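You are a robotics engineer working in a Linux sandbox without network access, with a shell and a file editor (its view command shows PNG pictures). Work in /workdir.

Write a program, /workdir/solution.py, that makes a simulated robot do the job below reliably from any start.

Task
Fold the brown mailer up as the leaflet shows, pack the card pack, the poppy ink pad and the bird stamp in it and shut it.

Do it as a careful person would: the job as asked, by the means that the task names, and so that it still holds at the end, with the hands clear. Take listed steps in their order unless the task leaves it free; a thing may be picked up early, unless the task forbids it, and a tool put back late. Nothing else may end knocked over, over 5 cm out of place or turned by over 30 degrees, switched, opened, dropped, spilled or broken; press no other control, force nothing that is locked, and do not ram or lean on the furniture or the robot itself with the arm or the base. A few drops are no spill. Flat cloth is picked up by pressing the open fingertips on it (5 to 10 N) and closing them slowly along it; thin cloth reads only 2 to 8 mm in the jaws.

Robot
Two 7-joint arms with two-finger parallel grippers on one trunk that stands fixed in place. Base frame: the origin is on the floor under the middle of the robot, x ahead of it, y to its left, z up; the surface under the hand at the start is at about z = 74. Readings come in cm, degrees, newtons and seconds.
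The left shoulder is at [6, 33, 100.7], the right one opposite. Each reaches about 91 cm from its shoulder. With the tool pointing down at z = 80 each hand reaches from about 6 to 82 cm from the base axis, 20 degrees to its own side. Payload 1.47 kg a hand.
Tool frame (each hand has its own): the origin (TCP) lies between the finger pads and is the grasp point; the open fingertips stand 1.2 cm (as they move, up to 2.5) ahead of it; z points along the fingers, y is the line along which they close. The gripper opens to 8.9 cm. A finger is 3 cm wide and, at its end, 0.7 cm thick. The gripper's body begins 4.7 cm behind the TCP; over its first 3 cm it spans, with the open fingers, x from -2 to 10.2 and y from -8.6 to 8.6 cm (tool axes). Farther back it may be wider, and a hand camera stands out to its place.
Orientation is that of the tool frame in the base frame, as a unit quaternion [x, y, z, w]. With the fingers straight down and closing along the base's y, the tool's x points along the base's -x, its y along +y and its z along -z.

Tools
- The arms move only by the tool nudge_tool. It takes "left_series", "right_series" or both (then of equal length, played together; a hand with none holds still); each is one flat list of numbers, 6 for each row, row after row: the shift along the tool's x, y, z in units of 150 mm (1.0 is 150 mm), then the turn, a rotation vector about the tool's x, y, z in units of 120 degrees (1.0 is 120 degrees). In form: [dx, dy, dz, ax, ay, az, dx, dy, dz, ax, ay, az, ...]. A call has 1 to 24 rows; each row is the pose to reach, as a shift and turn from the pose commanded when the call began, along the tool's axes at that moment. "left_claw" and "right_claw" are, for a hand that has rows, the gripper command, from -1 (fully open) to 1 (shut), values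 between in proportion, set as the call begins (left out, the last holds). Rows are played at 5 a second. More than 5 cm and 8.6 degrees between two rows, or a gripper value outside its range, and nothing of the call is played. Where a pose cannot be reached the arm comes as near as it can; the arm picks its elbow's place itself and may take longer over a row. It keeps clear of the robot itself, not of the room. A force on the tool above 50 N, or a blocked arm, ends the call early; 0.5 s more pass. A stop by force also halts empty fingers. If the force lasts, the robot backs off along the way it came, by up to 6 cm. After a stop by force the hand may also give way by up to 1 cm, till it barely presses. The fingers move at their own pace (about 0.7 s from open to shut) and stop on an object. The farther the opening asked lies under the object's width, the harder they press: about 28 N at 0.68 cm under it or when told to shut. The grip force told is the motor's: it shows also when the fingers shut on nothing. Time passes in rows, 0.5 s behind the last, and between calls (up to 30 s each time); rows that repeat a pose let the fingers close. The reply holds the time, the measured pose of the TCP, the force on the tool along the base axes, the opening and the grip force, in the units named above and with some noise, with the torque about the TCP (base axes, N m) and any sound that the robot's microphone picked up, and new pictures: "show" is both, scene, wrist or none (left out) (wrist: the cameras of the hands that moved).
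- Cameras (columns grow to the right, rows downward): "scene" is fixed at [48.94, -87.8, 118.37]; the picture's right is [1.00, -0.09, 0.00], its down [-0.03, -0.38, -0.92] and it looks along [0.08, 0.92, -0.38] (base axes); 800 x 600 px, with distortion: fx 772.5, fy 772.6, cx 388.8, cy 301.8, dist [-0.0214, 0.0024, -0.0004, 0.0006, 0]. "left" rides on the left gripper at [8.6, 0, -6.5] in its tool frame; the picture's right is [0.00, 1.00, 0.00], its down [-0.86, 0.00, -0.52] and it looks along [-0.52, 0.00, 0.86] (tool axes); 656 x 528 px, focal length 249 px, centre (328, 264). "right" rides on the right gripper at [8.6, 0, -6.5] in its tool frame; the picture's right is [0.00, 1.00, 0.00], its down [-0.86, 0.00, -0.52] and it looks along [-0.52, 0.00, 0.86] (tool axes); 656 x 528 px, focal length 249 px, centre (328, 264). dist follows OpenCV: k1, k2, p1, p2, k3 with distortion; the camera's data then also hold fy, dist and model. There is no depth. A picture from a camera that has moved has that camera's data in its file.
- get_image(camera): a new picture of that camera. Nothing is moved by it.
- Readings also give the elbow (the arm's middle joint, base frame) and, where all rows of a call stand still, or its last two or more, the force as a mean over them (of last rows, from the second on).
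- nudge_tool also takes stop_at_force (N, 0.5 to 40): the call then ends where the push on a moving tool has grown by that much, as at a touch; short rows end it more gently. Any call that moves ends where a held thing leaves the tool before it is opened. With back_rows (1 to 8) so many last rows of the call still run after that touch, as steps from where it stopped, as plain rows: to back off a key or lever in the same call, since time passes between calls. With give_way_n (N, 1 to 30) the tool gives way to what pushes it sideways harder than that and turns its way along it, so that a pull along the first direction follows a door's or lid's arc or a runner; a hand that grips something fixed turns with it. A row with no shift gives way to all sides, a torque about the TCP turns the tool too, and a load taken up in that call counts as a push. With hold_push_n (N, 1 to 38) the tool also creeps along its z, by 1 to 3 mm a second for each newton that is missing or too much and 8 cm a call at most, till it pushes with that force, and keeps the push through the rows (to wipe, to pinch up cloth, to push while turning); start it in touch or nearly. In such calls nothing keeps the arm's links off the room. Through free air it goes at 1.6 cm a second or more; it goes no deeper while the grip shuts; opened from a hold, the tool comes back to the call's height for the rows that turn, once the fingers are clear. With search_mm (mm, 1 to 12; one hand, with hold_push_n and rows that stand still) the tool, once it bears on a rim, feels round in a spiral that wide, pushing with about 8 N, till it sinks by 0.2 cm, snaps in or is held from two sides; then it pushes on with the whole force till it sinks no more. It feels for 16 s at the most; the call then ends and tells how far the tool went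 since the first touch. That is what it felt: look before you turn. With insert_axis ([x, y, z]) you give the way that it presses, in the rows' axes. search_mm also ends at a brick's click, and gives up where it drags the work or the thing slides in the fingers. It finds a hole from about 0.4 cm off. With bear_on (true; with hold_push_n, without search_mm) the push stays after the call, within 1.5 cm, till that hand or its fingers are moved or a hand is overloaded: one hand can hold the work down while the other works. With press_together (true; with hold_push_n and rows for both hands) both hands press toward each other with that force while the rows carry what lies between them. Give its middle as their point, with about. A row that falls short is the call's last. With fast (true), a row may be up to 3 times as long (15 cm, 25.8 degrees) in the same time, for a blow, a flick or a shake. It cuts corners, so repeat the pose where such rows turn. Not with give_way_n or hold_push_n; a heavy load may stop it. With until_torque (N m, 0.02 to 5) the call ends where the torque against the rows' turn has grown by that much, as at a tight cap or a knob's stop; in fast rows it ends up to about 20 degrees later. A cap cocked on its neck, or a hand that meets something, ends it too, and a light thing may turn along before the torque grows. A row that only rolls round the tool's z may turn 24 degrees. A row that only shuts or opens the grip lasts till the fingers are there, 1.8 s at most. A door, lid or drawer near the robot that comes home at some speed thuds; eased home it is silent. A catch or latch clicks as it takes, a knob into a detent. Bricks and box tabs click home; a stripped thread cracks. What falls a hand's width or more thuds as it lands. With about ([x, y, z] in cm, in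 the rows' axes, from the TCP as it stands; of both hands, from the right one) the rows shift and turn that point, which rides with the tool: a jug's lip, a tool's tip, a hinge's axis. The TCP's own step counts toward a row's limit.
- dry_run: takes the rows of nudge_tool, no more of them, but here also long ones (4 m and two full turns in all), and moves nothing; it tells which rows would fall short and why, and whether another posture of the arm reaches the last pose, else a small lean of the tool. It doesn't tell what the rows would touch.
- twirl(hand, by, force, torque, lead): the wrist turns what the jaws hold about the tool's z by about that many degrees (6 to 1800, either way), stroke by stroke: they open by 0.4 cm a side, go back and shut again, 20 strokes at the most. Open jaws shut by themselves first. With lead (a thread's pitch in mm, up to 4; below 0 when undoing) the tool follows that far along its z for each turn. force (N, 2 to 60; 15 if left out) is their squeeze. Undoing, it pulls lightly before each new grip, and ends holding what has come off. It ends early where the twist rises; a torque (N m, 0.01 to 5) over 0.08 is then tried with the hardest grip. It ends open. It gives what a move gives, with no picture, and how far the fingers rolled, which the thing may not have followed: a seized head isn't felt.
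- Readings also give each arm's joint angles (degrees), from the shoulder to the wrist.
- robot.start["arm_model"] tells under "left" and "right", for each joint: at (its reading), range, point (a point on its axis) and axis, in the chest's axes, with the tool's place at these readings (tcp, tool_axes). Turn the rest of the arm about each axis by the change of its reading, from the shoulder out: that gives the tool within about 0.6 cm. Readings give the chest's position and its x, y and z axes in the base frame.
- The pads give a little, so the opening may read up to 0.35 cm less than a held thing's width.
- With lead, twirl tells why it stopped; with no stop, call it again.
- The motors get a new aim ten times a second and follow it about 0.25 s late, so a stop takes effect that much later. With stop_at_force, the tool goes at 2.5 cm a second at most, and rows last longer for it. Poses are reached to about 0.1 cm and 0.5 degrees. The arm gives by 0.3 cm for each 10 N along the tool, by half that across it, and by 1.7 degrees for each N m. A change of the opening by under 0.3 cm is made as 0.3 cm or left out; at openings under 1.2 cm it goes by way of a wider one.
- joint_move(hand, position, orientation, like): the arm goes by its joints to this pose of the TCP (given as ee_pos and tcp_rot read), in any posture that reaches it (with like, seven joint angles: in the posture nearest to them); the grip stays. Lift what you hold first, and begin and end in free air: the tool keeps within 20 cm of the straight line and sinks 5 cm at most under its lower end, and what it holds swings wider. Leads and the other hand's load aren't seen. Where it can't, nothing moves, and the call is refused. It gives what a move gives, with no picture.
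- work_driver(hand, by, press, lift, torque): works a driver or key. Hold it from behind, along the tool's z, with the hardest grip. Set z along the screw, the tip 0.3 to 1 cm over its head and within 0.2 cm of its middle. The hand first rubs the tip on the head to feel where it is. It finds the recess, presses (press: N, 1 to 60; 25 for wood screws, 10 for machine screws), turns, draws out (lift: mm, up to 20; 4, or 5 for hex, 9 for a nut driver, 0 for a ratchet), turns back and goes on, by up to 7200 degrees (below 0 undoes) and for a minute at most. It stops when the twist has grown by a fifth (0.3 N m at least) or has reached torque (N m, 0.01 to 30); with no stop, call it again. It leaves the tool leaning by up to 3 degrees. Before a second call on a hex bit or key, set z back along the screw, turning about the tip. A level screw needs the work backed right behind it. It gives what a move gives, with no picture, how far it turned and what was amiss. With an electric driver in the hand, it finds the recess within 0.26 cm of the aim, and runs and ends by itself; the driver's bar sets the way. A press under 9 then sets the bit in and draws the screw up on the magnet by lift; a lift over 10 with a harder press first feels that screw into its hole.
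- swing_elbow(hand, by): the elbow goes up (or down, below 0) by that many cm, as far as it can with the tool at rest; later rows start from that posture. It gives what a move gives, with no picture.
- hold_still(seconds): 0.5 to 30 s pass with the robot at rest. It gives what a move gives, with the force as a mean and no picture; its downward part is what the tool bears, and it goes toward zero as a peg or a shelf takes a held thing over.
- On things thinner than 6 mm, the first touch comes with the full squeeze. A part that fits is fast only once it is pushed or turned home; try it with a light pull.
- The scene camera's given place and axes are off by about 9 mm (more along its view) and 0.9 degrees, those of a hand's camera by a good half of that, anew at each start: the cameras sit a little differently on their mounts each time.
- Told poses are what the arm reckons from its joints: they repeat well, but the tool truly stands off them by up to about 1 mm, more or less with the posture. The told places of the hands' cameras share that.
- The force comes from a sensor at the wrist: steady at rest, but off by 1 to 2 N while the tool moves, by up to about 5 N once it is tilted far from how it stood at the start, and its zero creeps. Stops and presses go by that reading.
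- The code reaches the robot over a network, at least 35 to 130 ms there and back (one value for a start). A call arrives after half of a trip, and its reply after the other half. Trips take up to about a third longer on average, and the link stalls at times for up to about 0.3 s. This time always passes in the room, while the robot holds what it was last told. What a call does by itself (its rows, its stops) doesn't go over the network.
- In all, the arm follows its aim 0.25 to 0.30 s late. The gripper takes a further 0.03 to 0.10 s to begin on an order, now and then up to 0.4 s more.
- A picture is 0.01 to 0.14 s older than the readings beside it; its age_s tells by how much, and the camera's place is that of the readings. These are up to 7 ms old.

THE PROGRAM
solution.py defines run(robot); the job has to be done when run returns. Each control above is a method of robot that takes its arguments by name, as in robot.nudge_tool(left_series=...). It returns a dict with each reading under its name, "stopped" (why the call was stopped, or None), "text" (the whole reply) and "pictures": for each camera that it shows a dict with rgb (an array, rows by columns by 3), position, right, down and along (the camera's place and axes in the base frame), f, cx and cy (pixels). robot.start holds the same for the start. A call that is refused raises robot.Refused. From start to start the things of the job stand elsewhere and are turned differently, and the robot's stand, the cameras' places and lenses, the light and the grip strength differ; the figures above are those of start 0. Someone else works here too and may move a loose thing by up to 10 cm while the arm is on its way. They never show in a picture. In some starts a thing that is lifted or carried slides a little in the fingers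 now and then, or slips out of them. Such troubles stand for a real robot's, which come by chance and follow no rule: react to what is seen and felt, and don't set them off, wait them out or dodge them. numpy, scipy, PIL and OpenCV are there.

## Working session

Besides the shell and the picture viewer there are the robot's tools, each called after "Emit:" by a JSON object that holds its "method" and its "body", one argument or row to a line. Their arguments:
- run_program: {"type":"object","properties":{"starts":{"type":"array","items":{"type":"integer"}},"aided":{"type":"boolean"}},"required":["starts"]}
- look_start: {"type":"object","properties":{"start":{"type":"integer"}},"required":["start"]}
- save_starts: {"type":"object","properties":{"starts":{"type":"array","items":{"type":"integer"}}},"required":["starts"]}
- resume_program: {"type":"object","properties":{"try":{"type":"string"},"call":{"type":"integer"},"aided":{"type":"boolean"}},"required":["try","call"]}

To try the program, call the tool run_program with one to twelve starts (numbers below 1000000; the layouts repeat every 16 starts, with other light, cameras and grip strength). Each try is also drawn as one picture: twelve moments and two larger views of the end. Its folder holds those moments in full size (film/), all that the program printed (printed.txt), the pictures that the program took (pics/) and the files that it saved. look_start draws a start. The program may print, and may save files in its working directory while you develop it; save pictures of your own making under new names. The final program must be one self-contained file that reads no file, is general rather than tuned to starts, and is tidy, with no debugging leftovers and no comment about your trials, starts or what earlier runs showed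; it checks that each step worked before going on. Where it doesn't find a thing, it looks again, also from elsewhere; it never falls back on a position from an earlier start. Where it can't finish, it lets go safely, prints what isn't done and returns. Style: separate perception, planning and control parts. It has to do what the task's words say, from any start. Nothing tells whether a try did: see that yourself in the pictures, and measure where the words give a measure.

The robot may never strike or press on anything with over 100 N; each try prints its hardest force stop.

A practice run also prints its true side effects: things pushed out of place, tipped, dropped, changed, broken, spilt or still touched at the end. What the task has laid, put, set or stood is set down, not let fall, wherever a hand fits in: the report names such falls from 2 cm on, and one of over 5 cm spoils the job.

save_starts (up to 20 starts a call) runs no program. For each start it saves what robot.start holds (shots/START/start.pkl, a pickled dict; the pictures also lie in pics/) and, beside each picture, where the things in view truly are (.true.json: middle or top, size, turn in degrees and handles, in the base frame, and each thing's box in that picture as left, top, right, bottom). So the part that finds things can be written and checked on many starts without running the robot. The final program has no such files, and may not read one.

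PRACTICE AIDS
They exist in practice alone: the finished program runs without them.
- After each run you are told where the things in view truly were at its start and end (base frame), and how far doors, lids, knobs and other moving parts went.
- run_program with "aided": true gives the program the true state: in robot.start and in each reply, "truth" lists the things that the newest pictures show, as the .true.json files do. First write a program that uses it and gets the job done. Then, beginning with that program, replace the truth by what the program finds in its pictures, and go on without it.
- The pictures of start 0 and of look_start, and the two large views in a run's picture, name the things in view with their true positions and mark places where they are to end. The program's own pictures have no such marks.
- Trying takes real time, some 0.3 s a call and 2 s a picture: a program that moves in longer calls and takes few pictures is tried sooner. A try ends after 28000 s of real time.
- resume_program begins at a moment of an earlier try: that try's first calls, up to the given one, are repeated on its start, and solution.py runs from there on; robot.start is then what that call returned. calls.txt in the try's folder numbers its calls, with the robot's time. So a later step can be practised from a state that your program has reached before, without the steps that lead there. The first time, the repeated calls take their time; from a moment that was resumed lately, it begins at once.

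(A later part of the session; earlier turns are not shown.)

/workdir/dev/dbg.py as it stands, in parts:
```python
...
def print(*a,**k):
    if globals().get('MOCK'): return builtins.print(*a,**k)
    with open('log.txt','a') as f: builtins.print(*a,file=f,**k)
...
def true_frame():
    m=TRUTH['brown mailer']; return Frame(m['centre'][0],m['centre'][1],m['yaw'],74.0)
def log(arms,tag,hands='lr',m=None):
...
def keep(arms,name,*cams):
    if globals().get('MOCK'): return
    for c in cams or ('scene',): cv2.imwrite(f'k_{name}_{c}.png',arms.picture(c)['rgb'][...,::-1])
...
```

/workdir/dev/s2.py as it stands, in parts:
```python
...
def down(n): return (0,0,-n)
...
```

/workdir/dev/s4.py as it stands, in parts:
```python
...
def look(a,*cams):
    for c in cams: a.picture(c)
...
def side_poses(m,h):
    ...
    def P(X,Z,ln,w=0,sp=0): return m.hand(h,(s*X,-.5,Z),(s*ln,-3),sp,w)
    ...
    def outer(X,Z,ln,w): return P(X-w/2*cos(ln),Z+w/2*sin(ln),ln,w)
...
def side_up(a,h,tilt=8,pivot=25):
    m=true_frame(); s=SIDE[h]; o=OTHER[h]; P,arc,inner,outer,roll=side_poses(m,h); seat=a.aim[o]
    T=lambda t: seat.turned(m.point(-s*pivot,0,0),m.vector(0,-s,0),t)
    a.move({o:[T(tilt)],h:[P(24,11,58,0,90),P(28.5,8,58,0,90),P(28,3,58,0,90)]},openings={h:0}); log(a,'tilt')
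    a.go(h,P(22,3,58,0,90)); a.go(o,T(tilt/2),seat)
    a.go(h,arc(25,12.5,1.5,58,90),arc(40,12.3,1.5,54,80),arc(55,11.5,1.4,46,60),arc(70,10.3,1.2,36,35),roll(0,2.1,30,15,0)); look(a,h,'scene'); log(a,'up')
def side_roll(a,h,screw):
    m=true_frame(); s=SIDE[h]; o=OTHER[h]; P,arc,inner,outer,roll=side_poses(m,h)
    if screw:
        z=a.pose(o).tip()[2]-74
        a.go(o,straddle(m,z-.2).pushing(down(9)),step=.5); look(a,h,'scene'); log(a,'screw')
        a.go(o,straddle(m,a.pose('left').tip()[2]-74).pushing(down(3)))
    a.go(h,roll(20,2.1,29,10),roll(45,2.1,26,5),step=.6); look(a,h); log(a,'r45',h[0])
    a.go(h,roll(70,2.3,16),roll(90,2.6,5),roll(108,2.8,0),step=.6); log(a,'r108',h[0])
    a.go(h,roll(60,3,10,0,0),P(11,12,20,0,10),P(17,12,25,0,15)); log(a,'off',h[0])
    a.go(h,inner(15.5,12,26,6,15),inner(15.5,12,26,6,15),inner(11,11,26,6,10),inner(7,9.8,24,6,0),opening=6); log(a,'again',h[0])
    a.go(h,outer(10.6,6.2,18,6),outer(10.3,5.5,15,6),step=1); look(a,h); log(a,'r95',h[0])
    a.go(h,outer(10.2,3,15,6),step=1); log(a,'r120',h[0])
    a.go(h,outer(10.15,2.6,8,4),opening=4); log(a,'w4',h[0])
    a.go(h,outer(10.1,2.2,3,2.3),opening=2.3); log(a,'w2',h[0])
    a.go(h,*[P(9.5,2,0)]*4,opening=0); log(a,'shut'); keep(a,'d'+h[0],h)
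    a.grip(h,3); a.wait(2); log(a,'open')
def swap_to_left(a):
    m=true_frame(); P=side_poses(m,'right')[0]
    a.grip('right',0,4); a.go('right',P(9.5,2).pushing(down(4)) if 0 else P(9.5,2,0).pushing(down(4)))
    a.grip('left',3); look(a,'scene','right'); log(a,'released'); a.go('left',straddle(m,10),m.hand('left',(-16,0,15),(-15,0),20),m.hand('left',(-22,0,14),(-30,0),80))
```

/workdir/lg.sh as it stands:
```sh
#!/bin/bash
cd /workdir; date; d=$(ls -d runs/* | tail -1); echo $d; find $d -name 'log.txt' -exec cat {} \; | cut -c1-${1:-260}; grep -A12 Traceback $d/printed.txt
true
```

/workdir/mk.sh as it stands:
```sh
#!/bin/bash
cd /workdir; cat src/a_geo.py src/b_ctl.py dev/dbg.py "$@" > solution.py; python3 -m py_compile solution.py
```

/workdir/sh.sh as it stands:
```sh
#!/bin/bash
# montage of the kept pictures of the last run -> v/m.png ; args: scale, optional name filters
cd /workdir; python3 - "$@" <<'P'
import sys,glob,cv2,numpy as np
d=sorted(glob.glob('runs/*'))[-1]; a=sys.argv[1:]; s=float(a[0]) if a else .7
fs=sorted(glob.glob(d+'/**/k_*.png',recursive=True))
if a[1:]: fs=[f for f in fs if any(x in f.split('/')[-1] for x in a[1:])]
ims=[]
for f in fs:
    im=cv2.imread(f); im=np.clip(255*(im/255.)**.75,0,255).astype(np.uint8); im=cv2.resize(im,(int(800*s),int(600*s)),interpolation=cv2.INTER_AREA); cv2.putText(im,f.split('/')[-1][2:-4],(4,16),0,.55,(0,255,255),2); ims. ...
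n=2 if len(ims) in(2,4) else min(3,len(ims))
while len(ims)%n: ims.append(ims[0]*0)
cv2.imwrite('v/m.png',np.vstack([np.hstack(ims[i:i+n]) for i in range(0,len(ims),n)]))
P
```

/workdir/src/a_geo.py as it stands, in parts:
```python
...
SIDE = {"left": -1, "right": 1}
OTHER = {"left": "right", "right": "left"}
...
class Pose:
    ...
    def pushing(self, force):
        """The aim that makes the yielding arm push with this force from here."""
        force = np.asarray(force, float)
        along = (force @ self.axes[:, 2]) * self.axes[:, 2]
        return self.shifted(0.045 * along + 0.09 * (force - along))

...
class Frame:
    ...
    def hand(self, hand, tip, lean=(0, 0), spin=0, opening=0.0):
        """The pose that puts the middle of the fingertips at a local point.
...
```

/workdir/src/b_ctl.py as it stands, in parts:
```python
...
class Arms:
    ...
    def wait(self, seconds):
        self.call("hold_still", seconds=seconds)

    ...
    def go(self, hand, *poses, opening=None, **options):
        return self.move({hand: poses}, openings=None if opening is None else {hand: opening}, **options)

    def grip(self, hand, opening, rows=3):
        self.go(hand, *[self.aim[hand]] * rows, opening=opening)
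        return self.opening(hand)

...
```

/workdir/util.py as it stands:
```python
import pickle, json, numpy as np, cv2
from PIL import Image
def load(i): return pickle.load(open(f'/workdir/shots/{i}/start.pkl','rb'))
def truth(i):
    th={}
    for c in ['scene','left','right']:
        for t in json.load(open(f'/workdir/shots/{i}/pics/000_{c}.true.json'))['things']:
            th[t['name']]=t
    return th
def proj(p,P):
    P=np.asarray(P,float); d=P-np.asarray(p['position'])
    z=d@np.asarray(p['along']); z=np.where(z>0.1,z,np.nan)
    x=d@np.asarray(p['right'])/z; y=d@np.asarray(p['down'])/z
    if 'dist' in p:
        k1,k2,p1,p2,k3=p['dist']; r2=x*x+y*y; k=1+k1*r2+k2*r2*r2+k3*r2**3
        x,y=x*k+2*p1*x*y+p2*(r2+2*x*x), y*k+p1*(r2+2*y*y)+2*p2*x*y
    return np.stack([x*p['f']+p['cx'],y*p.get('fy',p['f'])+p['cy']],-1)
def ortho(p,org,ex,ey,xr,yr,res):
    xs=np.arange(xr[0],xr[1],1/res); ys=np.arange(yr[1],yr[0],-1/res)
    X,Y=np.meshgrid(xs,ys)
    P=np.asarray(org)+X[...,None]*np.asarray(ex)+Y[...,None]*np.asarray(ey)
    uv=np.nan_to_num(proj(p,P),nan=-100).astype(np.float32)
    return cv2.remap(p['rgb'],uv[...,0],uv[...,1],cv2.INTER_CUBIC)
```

```bash
cd /workdir && ./lg.sh 300; ./sh.sh .7
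```

```text
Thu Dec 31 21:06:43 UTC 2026
runs/036_start15
screw #6 t187 |l[-9.4 -0.2 1.1] F[-0.4 -4.0 7.8] w0.31 |r[10.7 -0.6 9.5] F[0.6 0.4 -0.5] | ri=3 lfe=90 lbe=90 rt=4 rw=6 ro=89 rfe=89 rbe=90 F=87 c=(47.5,24.4,74.1,-91.0,0)
r45 #9 t189 |r[8.8 -0.6 9.2] F[4.0 0.2 1.7] | ri=11 rt=31 c=(47.6,24.6,74.1,-91.0,0)
r108 #10 t191 |r[7.3 -0.7 7.1] F[0.4 -0.2 4.0] | ri=9 rt=96
off #11 t193 |r[17.2 -0.8 12.0] F[-0.2 0.1 -0.3] | ri=2 rt=48 B=89
again #12 t195 |r[9.9 -0.7 8.6] F[0.3 0.0 0.4] w6.01 | ri=4 rt=70 ro=78
r95 #14 t196 |r[7.6 -0.7 6.4] F[0.4 -0.8 0.8] w6.01 | ri=7 rt=89 ro=90
r120 #15 t198 |r[7.4 -0.7 4.0] F[-0.8 0.6 2.1] w6.04 | ri=20 rt=100
w4 #16 t199 |r[8.2 -0.8 2.9] F[-0.8 -0.1 2.2] w3.98 | ri=46 c=(47.6,24.5,74.1,-91.0,0)
w2 #17 t200 |r[8.7 -0.7 2.6] F[-3.0 -0.8 4.7] w2.54 | ri=62 c=(47.6,24.4,74.1,-91.0,0)
shut #18 t201 |l[-9.5 -0.3 1.1] F[1.3 -0.1 4.0] w0.31 |r[8.8 -0.7 2.7] F[-4.3 -1.5 8.1] w2.42 | ri=65 rt=98 c=(47.6,24.3,74.1,-91.0,0)
open #21 t206 |l[-9.5 -0.3 1.1] F[1.0 -0.5 4.3] w0.31 |r[8.8 -0.8 2.7] F[-1.6 0.1 -0.1] w3.0 | ri=62
released #26 t210 |l[-9.5 -0.4 0.9] F[0.3 0.0 0.0] w3.0 |r[8.9 -0.7 2.7] F[-1.0 -3.9 10.4] w2.18 | ri=76 lfe=84 lbe=76 rt=90 F=85 c=(47.6,24.4,74.1,-91.0,0)
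tilt #28 t215 |l[-27.9 -0.7 3.0] F[-0.0 0.3 0.0] |r[9.5 -0.7 2.8] F[1.4 -3.4 13.4] w1.4 | ri=103 rt=71 c=(47.8,24.5,74.9,-91.0,4)
up #33 t220 |l[-10.5 -0.9 9.5] F[0.1 0.0 -0.2] |r[9.5 -0.7 2.6] F[3.9 0.9 10.9] w0.97 | ri=107 rt=73 lt=5 B=87 li=23 c=(48.1,24.4,74.2,-91.0,0)
r45 #35 t222 |l[-8.4 -0.5 9.0] F[0.1 0.3 0.0] | 
r108 #36 t224 |l[-7.2 -0.5 6.6] F[0.1 0.0 -0.2] | 
off #37 t226 |l[-17.0 -0.5 11.9] F[0.1 -0.1 0.0] | li=34
again #38 t228 |l[-9.6 -0.4 8.5] F[0.1 0.0 -0.3] w6.01 | 
r95 #40 t229 |l[-7.4 -0.8 6.2] F[0.3 -2.2 1.3] w6.08 | lfe=88 lbe=86 c=(48.2,24.4,74.1,-92.0,0)
r120 #41 t230 |l[-7.2 -0.8 3.7] F[0.2 -0.7 0.2] w6.01 | lfe=85 lbe=75 rt=75 B=89 c=(48.3,24.5,74.1,-92.0,0)
w4 #42 t232 |l[-8.1 -0.6 2.8] F[0.1 0.0 -0.2] w4.02 | ri=105 lbe=73 lt=0 c=(48.2,24.5,74.2,-91.0,0)
w2 #43 t233 |l[-8.8 -0.5 2.2] F[0.3 -0.1 0.1] w2.3 | 
shut #44 t234 |l[-9.4 -0.6 1.9] F[-1.8 -1.4 0.3] w0.31 |r[9.5 -0.8 2.6] F[2.5 0.8 10.3] w0.94 | lfe=90
open #47 t238 |l[-9.4 -0.6 1.9] F[0.1 -0.4 -0.1] w3.0 |r[9.5 -0.9 2.6] F[1.3 1.2 8.9] w0.94 | lfe=84 lbe=68
free #50 t240 |l[-15.9 -1.9 17.9] F[-0.3 0.3 -0.2] w3.0 |r[9.5 -0.9 2.6] F[1.1 1.3 8.6] w0.94 | lbe=66 rt=77
```

```bash
cd /workdir && python3 - <<'P'
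s=open('dev/s4.py').read()
a=s.index("    a.go(h,outer(10.15,2.6,8,4)"); b=s.index("def swap_to_left")
s=s[:a]+'''def side_close(a,h):
    m=true_frame(); s=SIDE[h]; o=OTHER[h]; P,arc,inner,outer,roll=side_poses(m,h)
    a.go(h,outer(10.2,2.4,4,4.4),opening=4.4); log(a,'w4',h[0])
    a.go(h,outer(10.5,1.9,-8,3.3),opening=3.3); log(a,'w3',h[0])
    a.go(h,P(9.3,1.6,-8,2),P(9.6,1.6,-8,1.5),P(9.7,1.6,-8,1.5),opening=0); log(a,'w2',h[0])
    a.go(h,*[P(9.5,1.6,0)]*3); log(a,'shut')
    a.grip(h,2.5); a.wait(1); look(a,h); log(a,'open',h[0]); keep(a,'d'+h[0],h)
'''+s[b:]
s=s.replace("P(9.5,2).pushing(down(4)) if 0 else P(9.5,2,0).pushing(down(4))","a.aim['right'].pushing(down(4))")
open('dev/s4.py','w').write(s)
P
cat > dev/r.py <<'P'
@guarded
def run(a):
    look(a,'scene','right')
    side_close(a,'right'); swap_to_left(a); side_up(a,'left',10,9.98); side_roll(a,'left',False); side_close(a,'left')
    m=true_frame(); a.go('left',m.hand('left',(-9.5,0,10)),m.hand('left',(-16,-2,18),(-15,0),30)); keep(a,'e','scene','left'); log(a,'free')
P
./mk.sh dev/s2.py dev/s3.py dev/s4.py dev/r.py; sed -n 104,108p runs/036*/calls.txt
```

```text
104 196.5 s nudge_tool
105 196.5 s get_image
106 197.8 s nudge_tool
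107 198.6 s nudge_tool
108 199.9 s nudge_tool
```

Emit:
{"method": "resume_program", "body": {
  "try": "036_start15",
  "call": 106,
  "aided": true
}}

```text
start 15: the program ran to its end; ended at 242 s after 41 calls; force stops 0; side effects: order box right side is still touched; order box right inner is still touched; picture: runs/037_start15/film.png
truly, at the start (base frame, cm): brown mailer middle [53.7, 23.5, 74.1], turned -89.0 degrees; card pack middle [70.5, -16.4, 75.2], turned -80.0 degrees; brown mailer inside top [54.1, 23.5, 74.3], turned -89.0 degrees; poppy ink pad middle [61.6, -17.6, 75.2], turned -87.0 degrees; bird stamp middle [53.2, -18.7, 75.3], turned -77.0 degrees; brown mailer front wall middle [44.0, 23.3, 74.1], turned to 0.0 degrees (shut 90.0, open 0.0); brown mailer left front ear middle [43.9, 35.6, 74.1], turned to -0.0 degrees (shut 90.0, open 0.0); brown mailer left outer wall middle [53.5, 37.0, 74.1], turned to 0.0 degrees (shut 90.0, open 0.0); brown mailer right front ear middle [44.2, 11.1, 74.1], turned to -0.0 degrees (shut 90.0, open 0.0); brown mailer left wall top middle [53.5, 40.9, 74.1], turned to 0.0 degrees (shut 90.0, open 0.0); brown mailer right outer wall middle [53.9, 10.0, 74.1], turned to 0.0 degrees (shut 90.0, open 0.0); brown mailer back wall middle [63.5, 23.6, 74.1], turned to -0.0 degrees (shut 90.0, open 0.0); order tray middle [62.1, -17.5, 74.6], turned -83.0 degrees; brown mailer left inner wall middle [53.4, 44.9, 74.1], turned to 0.0 degrees (shut 90.0, open 0.0); brown mailer left back ear middle [63.2, 35.9, 74.1], turned to 0.0 degrees (shut 90.0, open 0.0); brown mailer right inner wall middle [54.0, 2.1, 74.1], turned to 0.0 degrees (shut 90.0, open 0.0)
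truly, at the end (base frame, cm): brown mailer middle [47.7, 24.7, 74.2], turned -91.0 degrees; card pack middle [70.5, -16.4, 75.2], turned -80.0 degrees; brown mailer inside top [48.1, 24.7, 74.3], turned -91.0 degrees; poppy ink pad middle [61.6, -17.6, 75.2], turned -87.0 degrees; bird stamp middle [53.2, -18.7, 75.3], turned -77.0 degrees; brown mailer right inner wall middle [47.6, 15.5, 78.0], turned to 99.7 degrees (shut 90.0, open 0.0); brown mailer right outer wall middle [47.6, 14.8, 77.8], turned to 89.7 degrees (shut 90.0, open 0.0); brown mailer right front ear middle [44.0, 15.2, 77.8], turned to 89.5 degrees (shut 90.0, open 0.0); brown mailer right wall top middle [47.6, 15.2, 81.5], turned to 80.6 degrees (shut 90.0, open 0.0); brown mailer right back ear middle [51.2, 15.1, 77.8], turned to 89.5 degrees (shut 90.0, open 0.0); brown mailer front wall middle [41.4, 24.8, 77.8], turned to 87.2 degrees (shut 90.0, open 0.0); brown mailer back wall middle [54.1, 24.6, 77.8], turned to 86.1 degrees (shut 90.0, open 0.0); brown mailer right lid wing middle [54.3, 13.1, 87.4], turned to 5.1 degrees (shut 90.0, open 0.0); brown mailer left lid wing middle [55.0, 36.0, 87.4], turned to -0.0 degrees (shut 90.0, open 0.0); brown mailer left wall top middle [47.9, 34.2, 81.5], turned to 79.6 degrees (shut 90.0, open 0.0); brown mailer lid middle [54.7, 24.5, 87.4], turned to 0.4 degrees (shut 90.0, open 0.0)
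truly, parts that move: brown mailer front wall turns from 90 (shut) to 0 (open) degrees: 0 at the start, 0 to 87.2 on the way, 87.2 at the end; brown mailer left front ear turns from 90 (shut) to 0 (open) degrees: -0 at the start, -0 to 90.7 on the way, 89.5 at the end; brown mailer left outer wall turns from 90 (shut) to 0 (open) degrees: 0 at the start, 0 to 90.4 on the way, 89.7 at the end; brown mailer right front ear turns from 90 (shut) to 0 (open) degrees: -0 at the start, -0 to 90.1 on the way, 89.5 at the end; brown mailer left wall top turns from 90 (shut) to 0 (open) degrees: 0 at the start, 0 to 99.8 on the way, 79.6 at the end; brown mailer right outer wall turns from 90 (shut) to 0 (open) degrees: 0 at the start, 0 to 90.4 on the way, 89.7 at the end; brown mailer back wall turns from 90 (shut) to 0 (open) degrees: -0 at the start, -0 to 89.4 on the way, 86.1 at the end; brown mailer left inner wall turns from 90 (shut) to 0 (open) degrees: 0 at the start, 0 to 106.5 on the way, 100 at the end
```

```bash
cd /workdir && ./lg.sh 300; ./sh.sh .7
```

```text
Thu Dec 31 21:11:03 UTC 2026
runs/037_start15
w4 #3 t199 |r[7.9 -0.6 2.4] F[-1.6 0.1 1.1] w4.41 | ri=46 rt=99 ro=90 lfe=90 lbe=90 rfe=90 rbe=90 F=87 rw=5 B=89 c=(47.6,24.5,74.1,-91.0,0)
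w3 #4 t200 |r[8.7 -0.5 1.8] F[-0.9 -0.3 3.0] w3.43 | ri=61 c=(47.7,24.5,74.1,-91.0,0)
w2 #5 t201 |r[9.7 -0.7 1.8] F[3.3 -1.5 6.4] w1.4 | ri=106 rt=74 c=(47.7,24.6,74.1,-90.0,0)
shut #6 t202 |l[-9.4 -0.2 1.1] F[-1.1 0.3 4.3] w0.31 |r[9.5 -0.7 1.7] F[0.6 0.7 5.5] w0.97 | ri=104 rt=76
open #9 t206 |r[9.5 -0.7 1.7] F[0.0 0.1 0.1] w2.46 | ri=100 rt=79
released #15 t210 |l[-9.4 -0.3 1.1] F[0.2 0.1 -0.1] w3.0 |r[9.5 -0.5 1.7] F[1.8 -0.4 6.2] w0.97 | lfe=84 lbe=77 c=(47.7,24.6,74.1,-91.0,0) <heard: click, click>
tilt #17 t216 |l[-28.0 -0.5 2.8] F[-0.0 0.1 0.1] |r[9.6 -0.5 1.7] F[1.6 -2.6 7.1] w0.94 | c=(47.8,24.6,75.9,-91.0,10)
up #22 t221 |l[-10.6 -0.6 9.3] F[-0.5 0.5 -0.3] |r[9.5 -0.6 1.7] F[1.6 -2.4 6.3] w0.94 | lfe=90 lbe=90 lo=90 lt=4 li=3 c=(47.8,24.6,74.2,-91.0,0)
r45 #24 t223 |l[-8.7 -0.5 8.9] F[-4.5 -0.6 1.8] | lt=41 B=86 li=10 c=(47.8,24.5,74.2,-91.0,0)
r108 #25 t225 |l[-7.2 -0.5 6.9] F[-0.0 0.8 5.9] | lt=100 li=13 c=(47.8,24.5,74.1,-91.0,0)
off #26 t227 |l[-16.9 -0.5 11.7] F[0.2 0.0 -0.3] | lfe=84 lo=47 lt=50 li=2 c=(47.8,24.6,74.2,-91.0,0)
again #27 t230 |l[-9.8 -0.6 8.4] F[-0.0 0.1 0.9] w6.01 | lfe=88 lbe=88 lo=75 lt=77 li=5
r95 #29 t231 |l[-7.4 -0.6 6.1] F[-0.2 -0.1 0.9] w6.01 | rt=81 lfe=90 lbe=90 lo=90 lt=93 li=7
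r120 #30 t232 |l[-7.2 -0.6 3.6] F[0.6 0.4 2.1] w6.04 | lt=100 li=24
w4 #31 t234 |l[-8.0 -0.6 2.4] F[1.0 -0.8 1.2] w4.29 | li=48
w3 #32 t234 |l[-8.6 -0.6 1.6] F[1.9 -1.9 4.8] w3.51 | li=62 c=(47.8,24.7,74.1,-91.0,0)
w2 #33 t236 |l[-9.6 -0.6 1.6] F[0.0 -0.6 6.7] w1.44 | lt=74 li=106 c=(47.9,24.7,74.1,-91.0,0)
shut #34 t237 |l[-9.4 -0.5 1.6] F[0.7 -2.0 7.3] w0.97 |r[9.5 -0.6 1.6] F[-0.1 0.1 4.5] w0.97 | c=(47.8,24.7,74.1,-91.0,0)
open #37 t240 |l[-9.4 -0.4 1.6] F[0.3 -0.4 -0.2] w2.54 | lt=79 li=100 c=(47.7,24.7,74.2,-91.0,0)
free #41 t242 |l[-15.9 -2.0 17.7] F[0.2 0.0 -0.3] w2.54 |r[9.5 -0.5 1.6] F[0.3 0.4 4.6] w0.94 | 
```

```bash
cd /workdir
python3 - <<'P'
import sys; sys.path.insert(0,'/workdir')
from util import *
import json,glob
for i in range(16):
    t={x['name']:x for x in truth(i)} if isinstance(truth(i),list) else truth(i)
    o=''
    for n in ('card pack','poppy ink pad','bird stamp','order tray','brown mailer'):
        x=t.get(n)
        o+=f" | {n[:4]} {x['centre'][0]:.0f},{x['centre'][1]:.0f},{x['yaw']:.0f}" if x else ' | -'
    print(i,o)
print(t['card pack'],t['bird stamp'],t['poppy ink pad'],t['order tray']); print([n for n in t if 'mailer' not in n])
P
```

```text
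0  | card 64,-33,-140 | popp 59,-26,-147 | bird 54,-19,-137 | - | brow 54,8,-60
1  | card 71,-20,-63 | popp 63,-23,-70 | bird 55,-27,-60 | orde 64,-23,-66 | brow 58,20,-87
2  | card 69,-25,164 | popp 72,-17,157 | bird 74,-9,167 | - | brow 53,26,-106
3  | card 57,-18,86 | popp 66,-20,79 | bird 74,-20,89 | orde 65,-20,83 | brow 55,18,-100
4  | card 49,-19,80 | popp 58,-21,73 | bird 66,-23,82 | orde 57,-21,76 | brow 55,18,-58
5  | card 55,-8,17 | popp 57,-16,10 | bird 60,-25,20 | orde 57,-16,14 | brow 53,24,-118
6  | card 60,-21,56 | popp 67,-26,49 | bird 74,-31,59 | orde 67,-26,53 | brow 58,17,-55
7  | card 55,-13,25 | popp 58,-22,18 | bird 62,-29,28 | orde 58,-21,22 | brow 57,24,-62
8  | card 71,-34,-114 | popp 63,-30,-121 | bird 55,-26,-111 | orde 63,-30,-117 | brow 53,9,-123
9  | card 66,-17,72 | popp 75,-20,65 | bird 83,-23,75 | - | brow 53,21,-100
10  | card 60,-41,-165 | popp 58,-32,-172 | bird 56,-24,-162 | - | brow 52,16,-114
11  | card 65,-30,-168 | popp 64,-21,-175 | bird 62,-12,-165 | orde 64,-21,-171 | brow 52,20,-69
12  | card 77,-16,-26 | popp 72,-24,-33 | bird 68,-31,-23 | orde 72,-24,-29 | brow 58,14,-37
13  | card 78,-11,-94 | popp 70,-10,-101 | bird 61,-9,-91 | - | brow 56,26,-107
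14  | card 54,-19,88 | popp 63,-20,81 | bird 71,-20,91 | orde 62,-20,85 | brow 54,18,-78
15  | card 70,-16,-80 | popp 62,-18,-87 | bird 53,-19,-77 | orde 62,-18,-83 | brow 54,24,-89
{'name': 'card pack', 'centre': [70.5, -16.4, 75.2], 'size': [8.5, 5.5, 1.6], 'yaw': -80.0, 'tilt': 0, 'foot_top_z': [74.4, 76.0], 'box': [288, 323, 341, 356]} {'name': 'bird stamp', 'centre': [53.2, -18.7, 75.3], 'size': [5.0, 4.2, 1.8], 'yaw': -77.0, 'tilt': 0, 'foot_top_z': [74.4, 76.2], 'box': [274, 238, 316, 274]} {'name': 'poppy ink pad', 'centre': [61.6, -17.6, 75.2], 'size': [7.0, 4.6, 1.6], 'yaw': -87.0, 'tilt': 0, 'foot_top_z': [74.4, 76.0], 'box': [282, 286, 329, 315]} {'name': 'order tray', 'centre': [62.1, -17.5, 74.6], 'size': [15.0, 29.0, 1.3], 'yaw': -83.0, 'tilt': 0, 'foot_top_z': [74.0, 75.3], 'box': [234, 210, 359, 365]}
['card pack', 'poppy ink pad', 'bird stamp', 'order tray']
```

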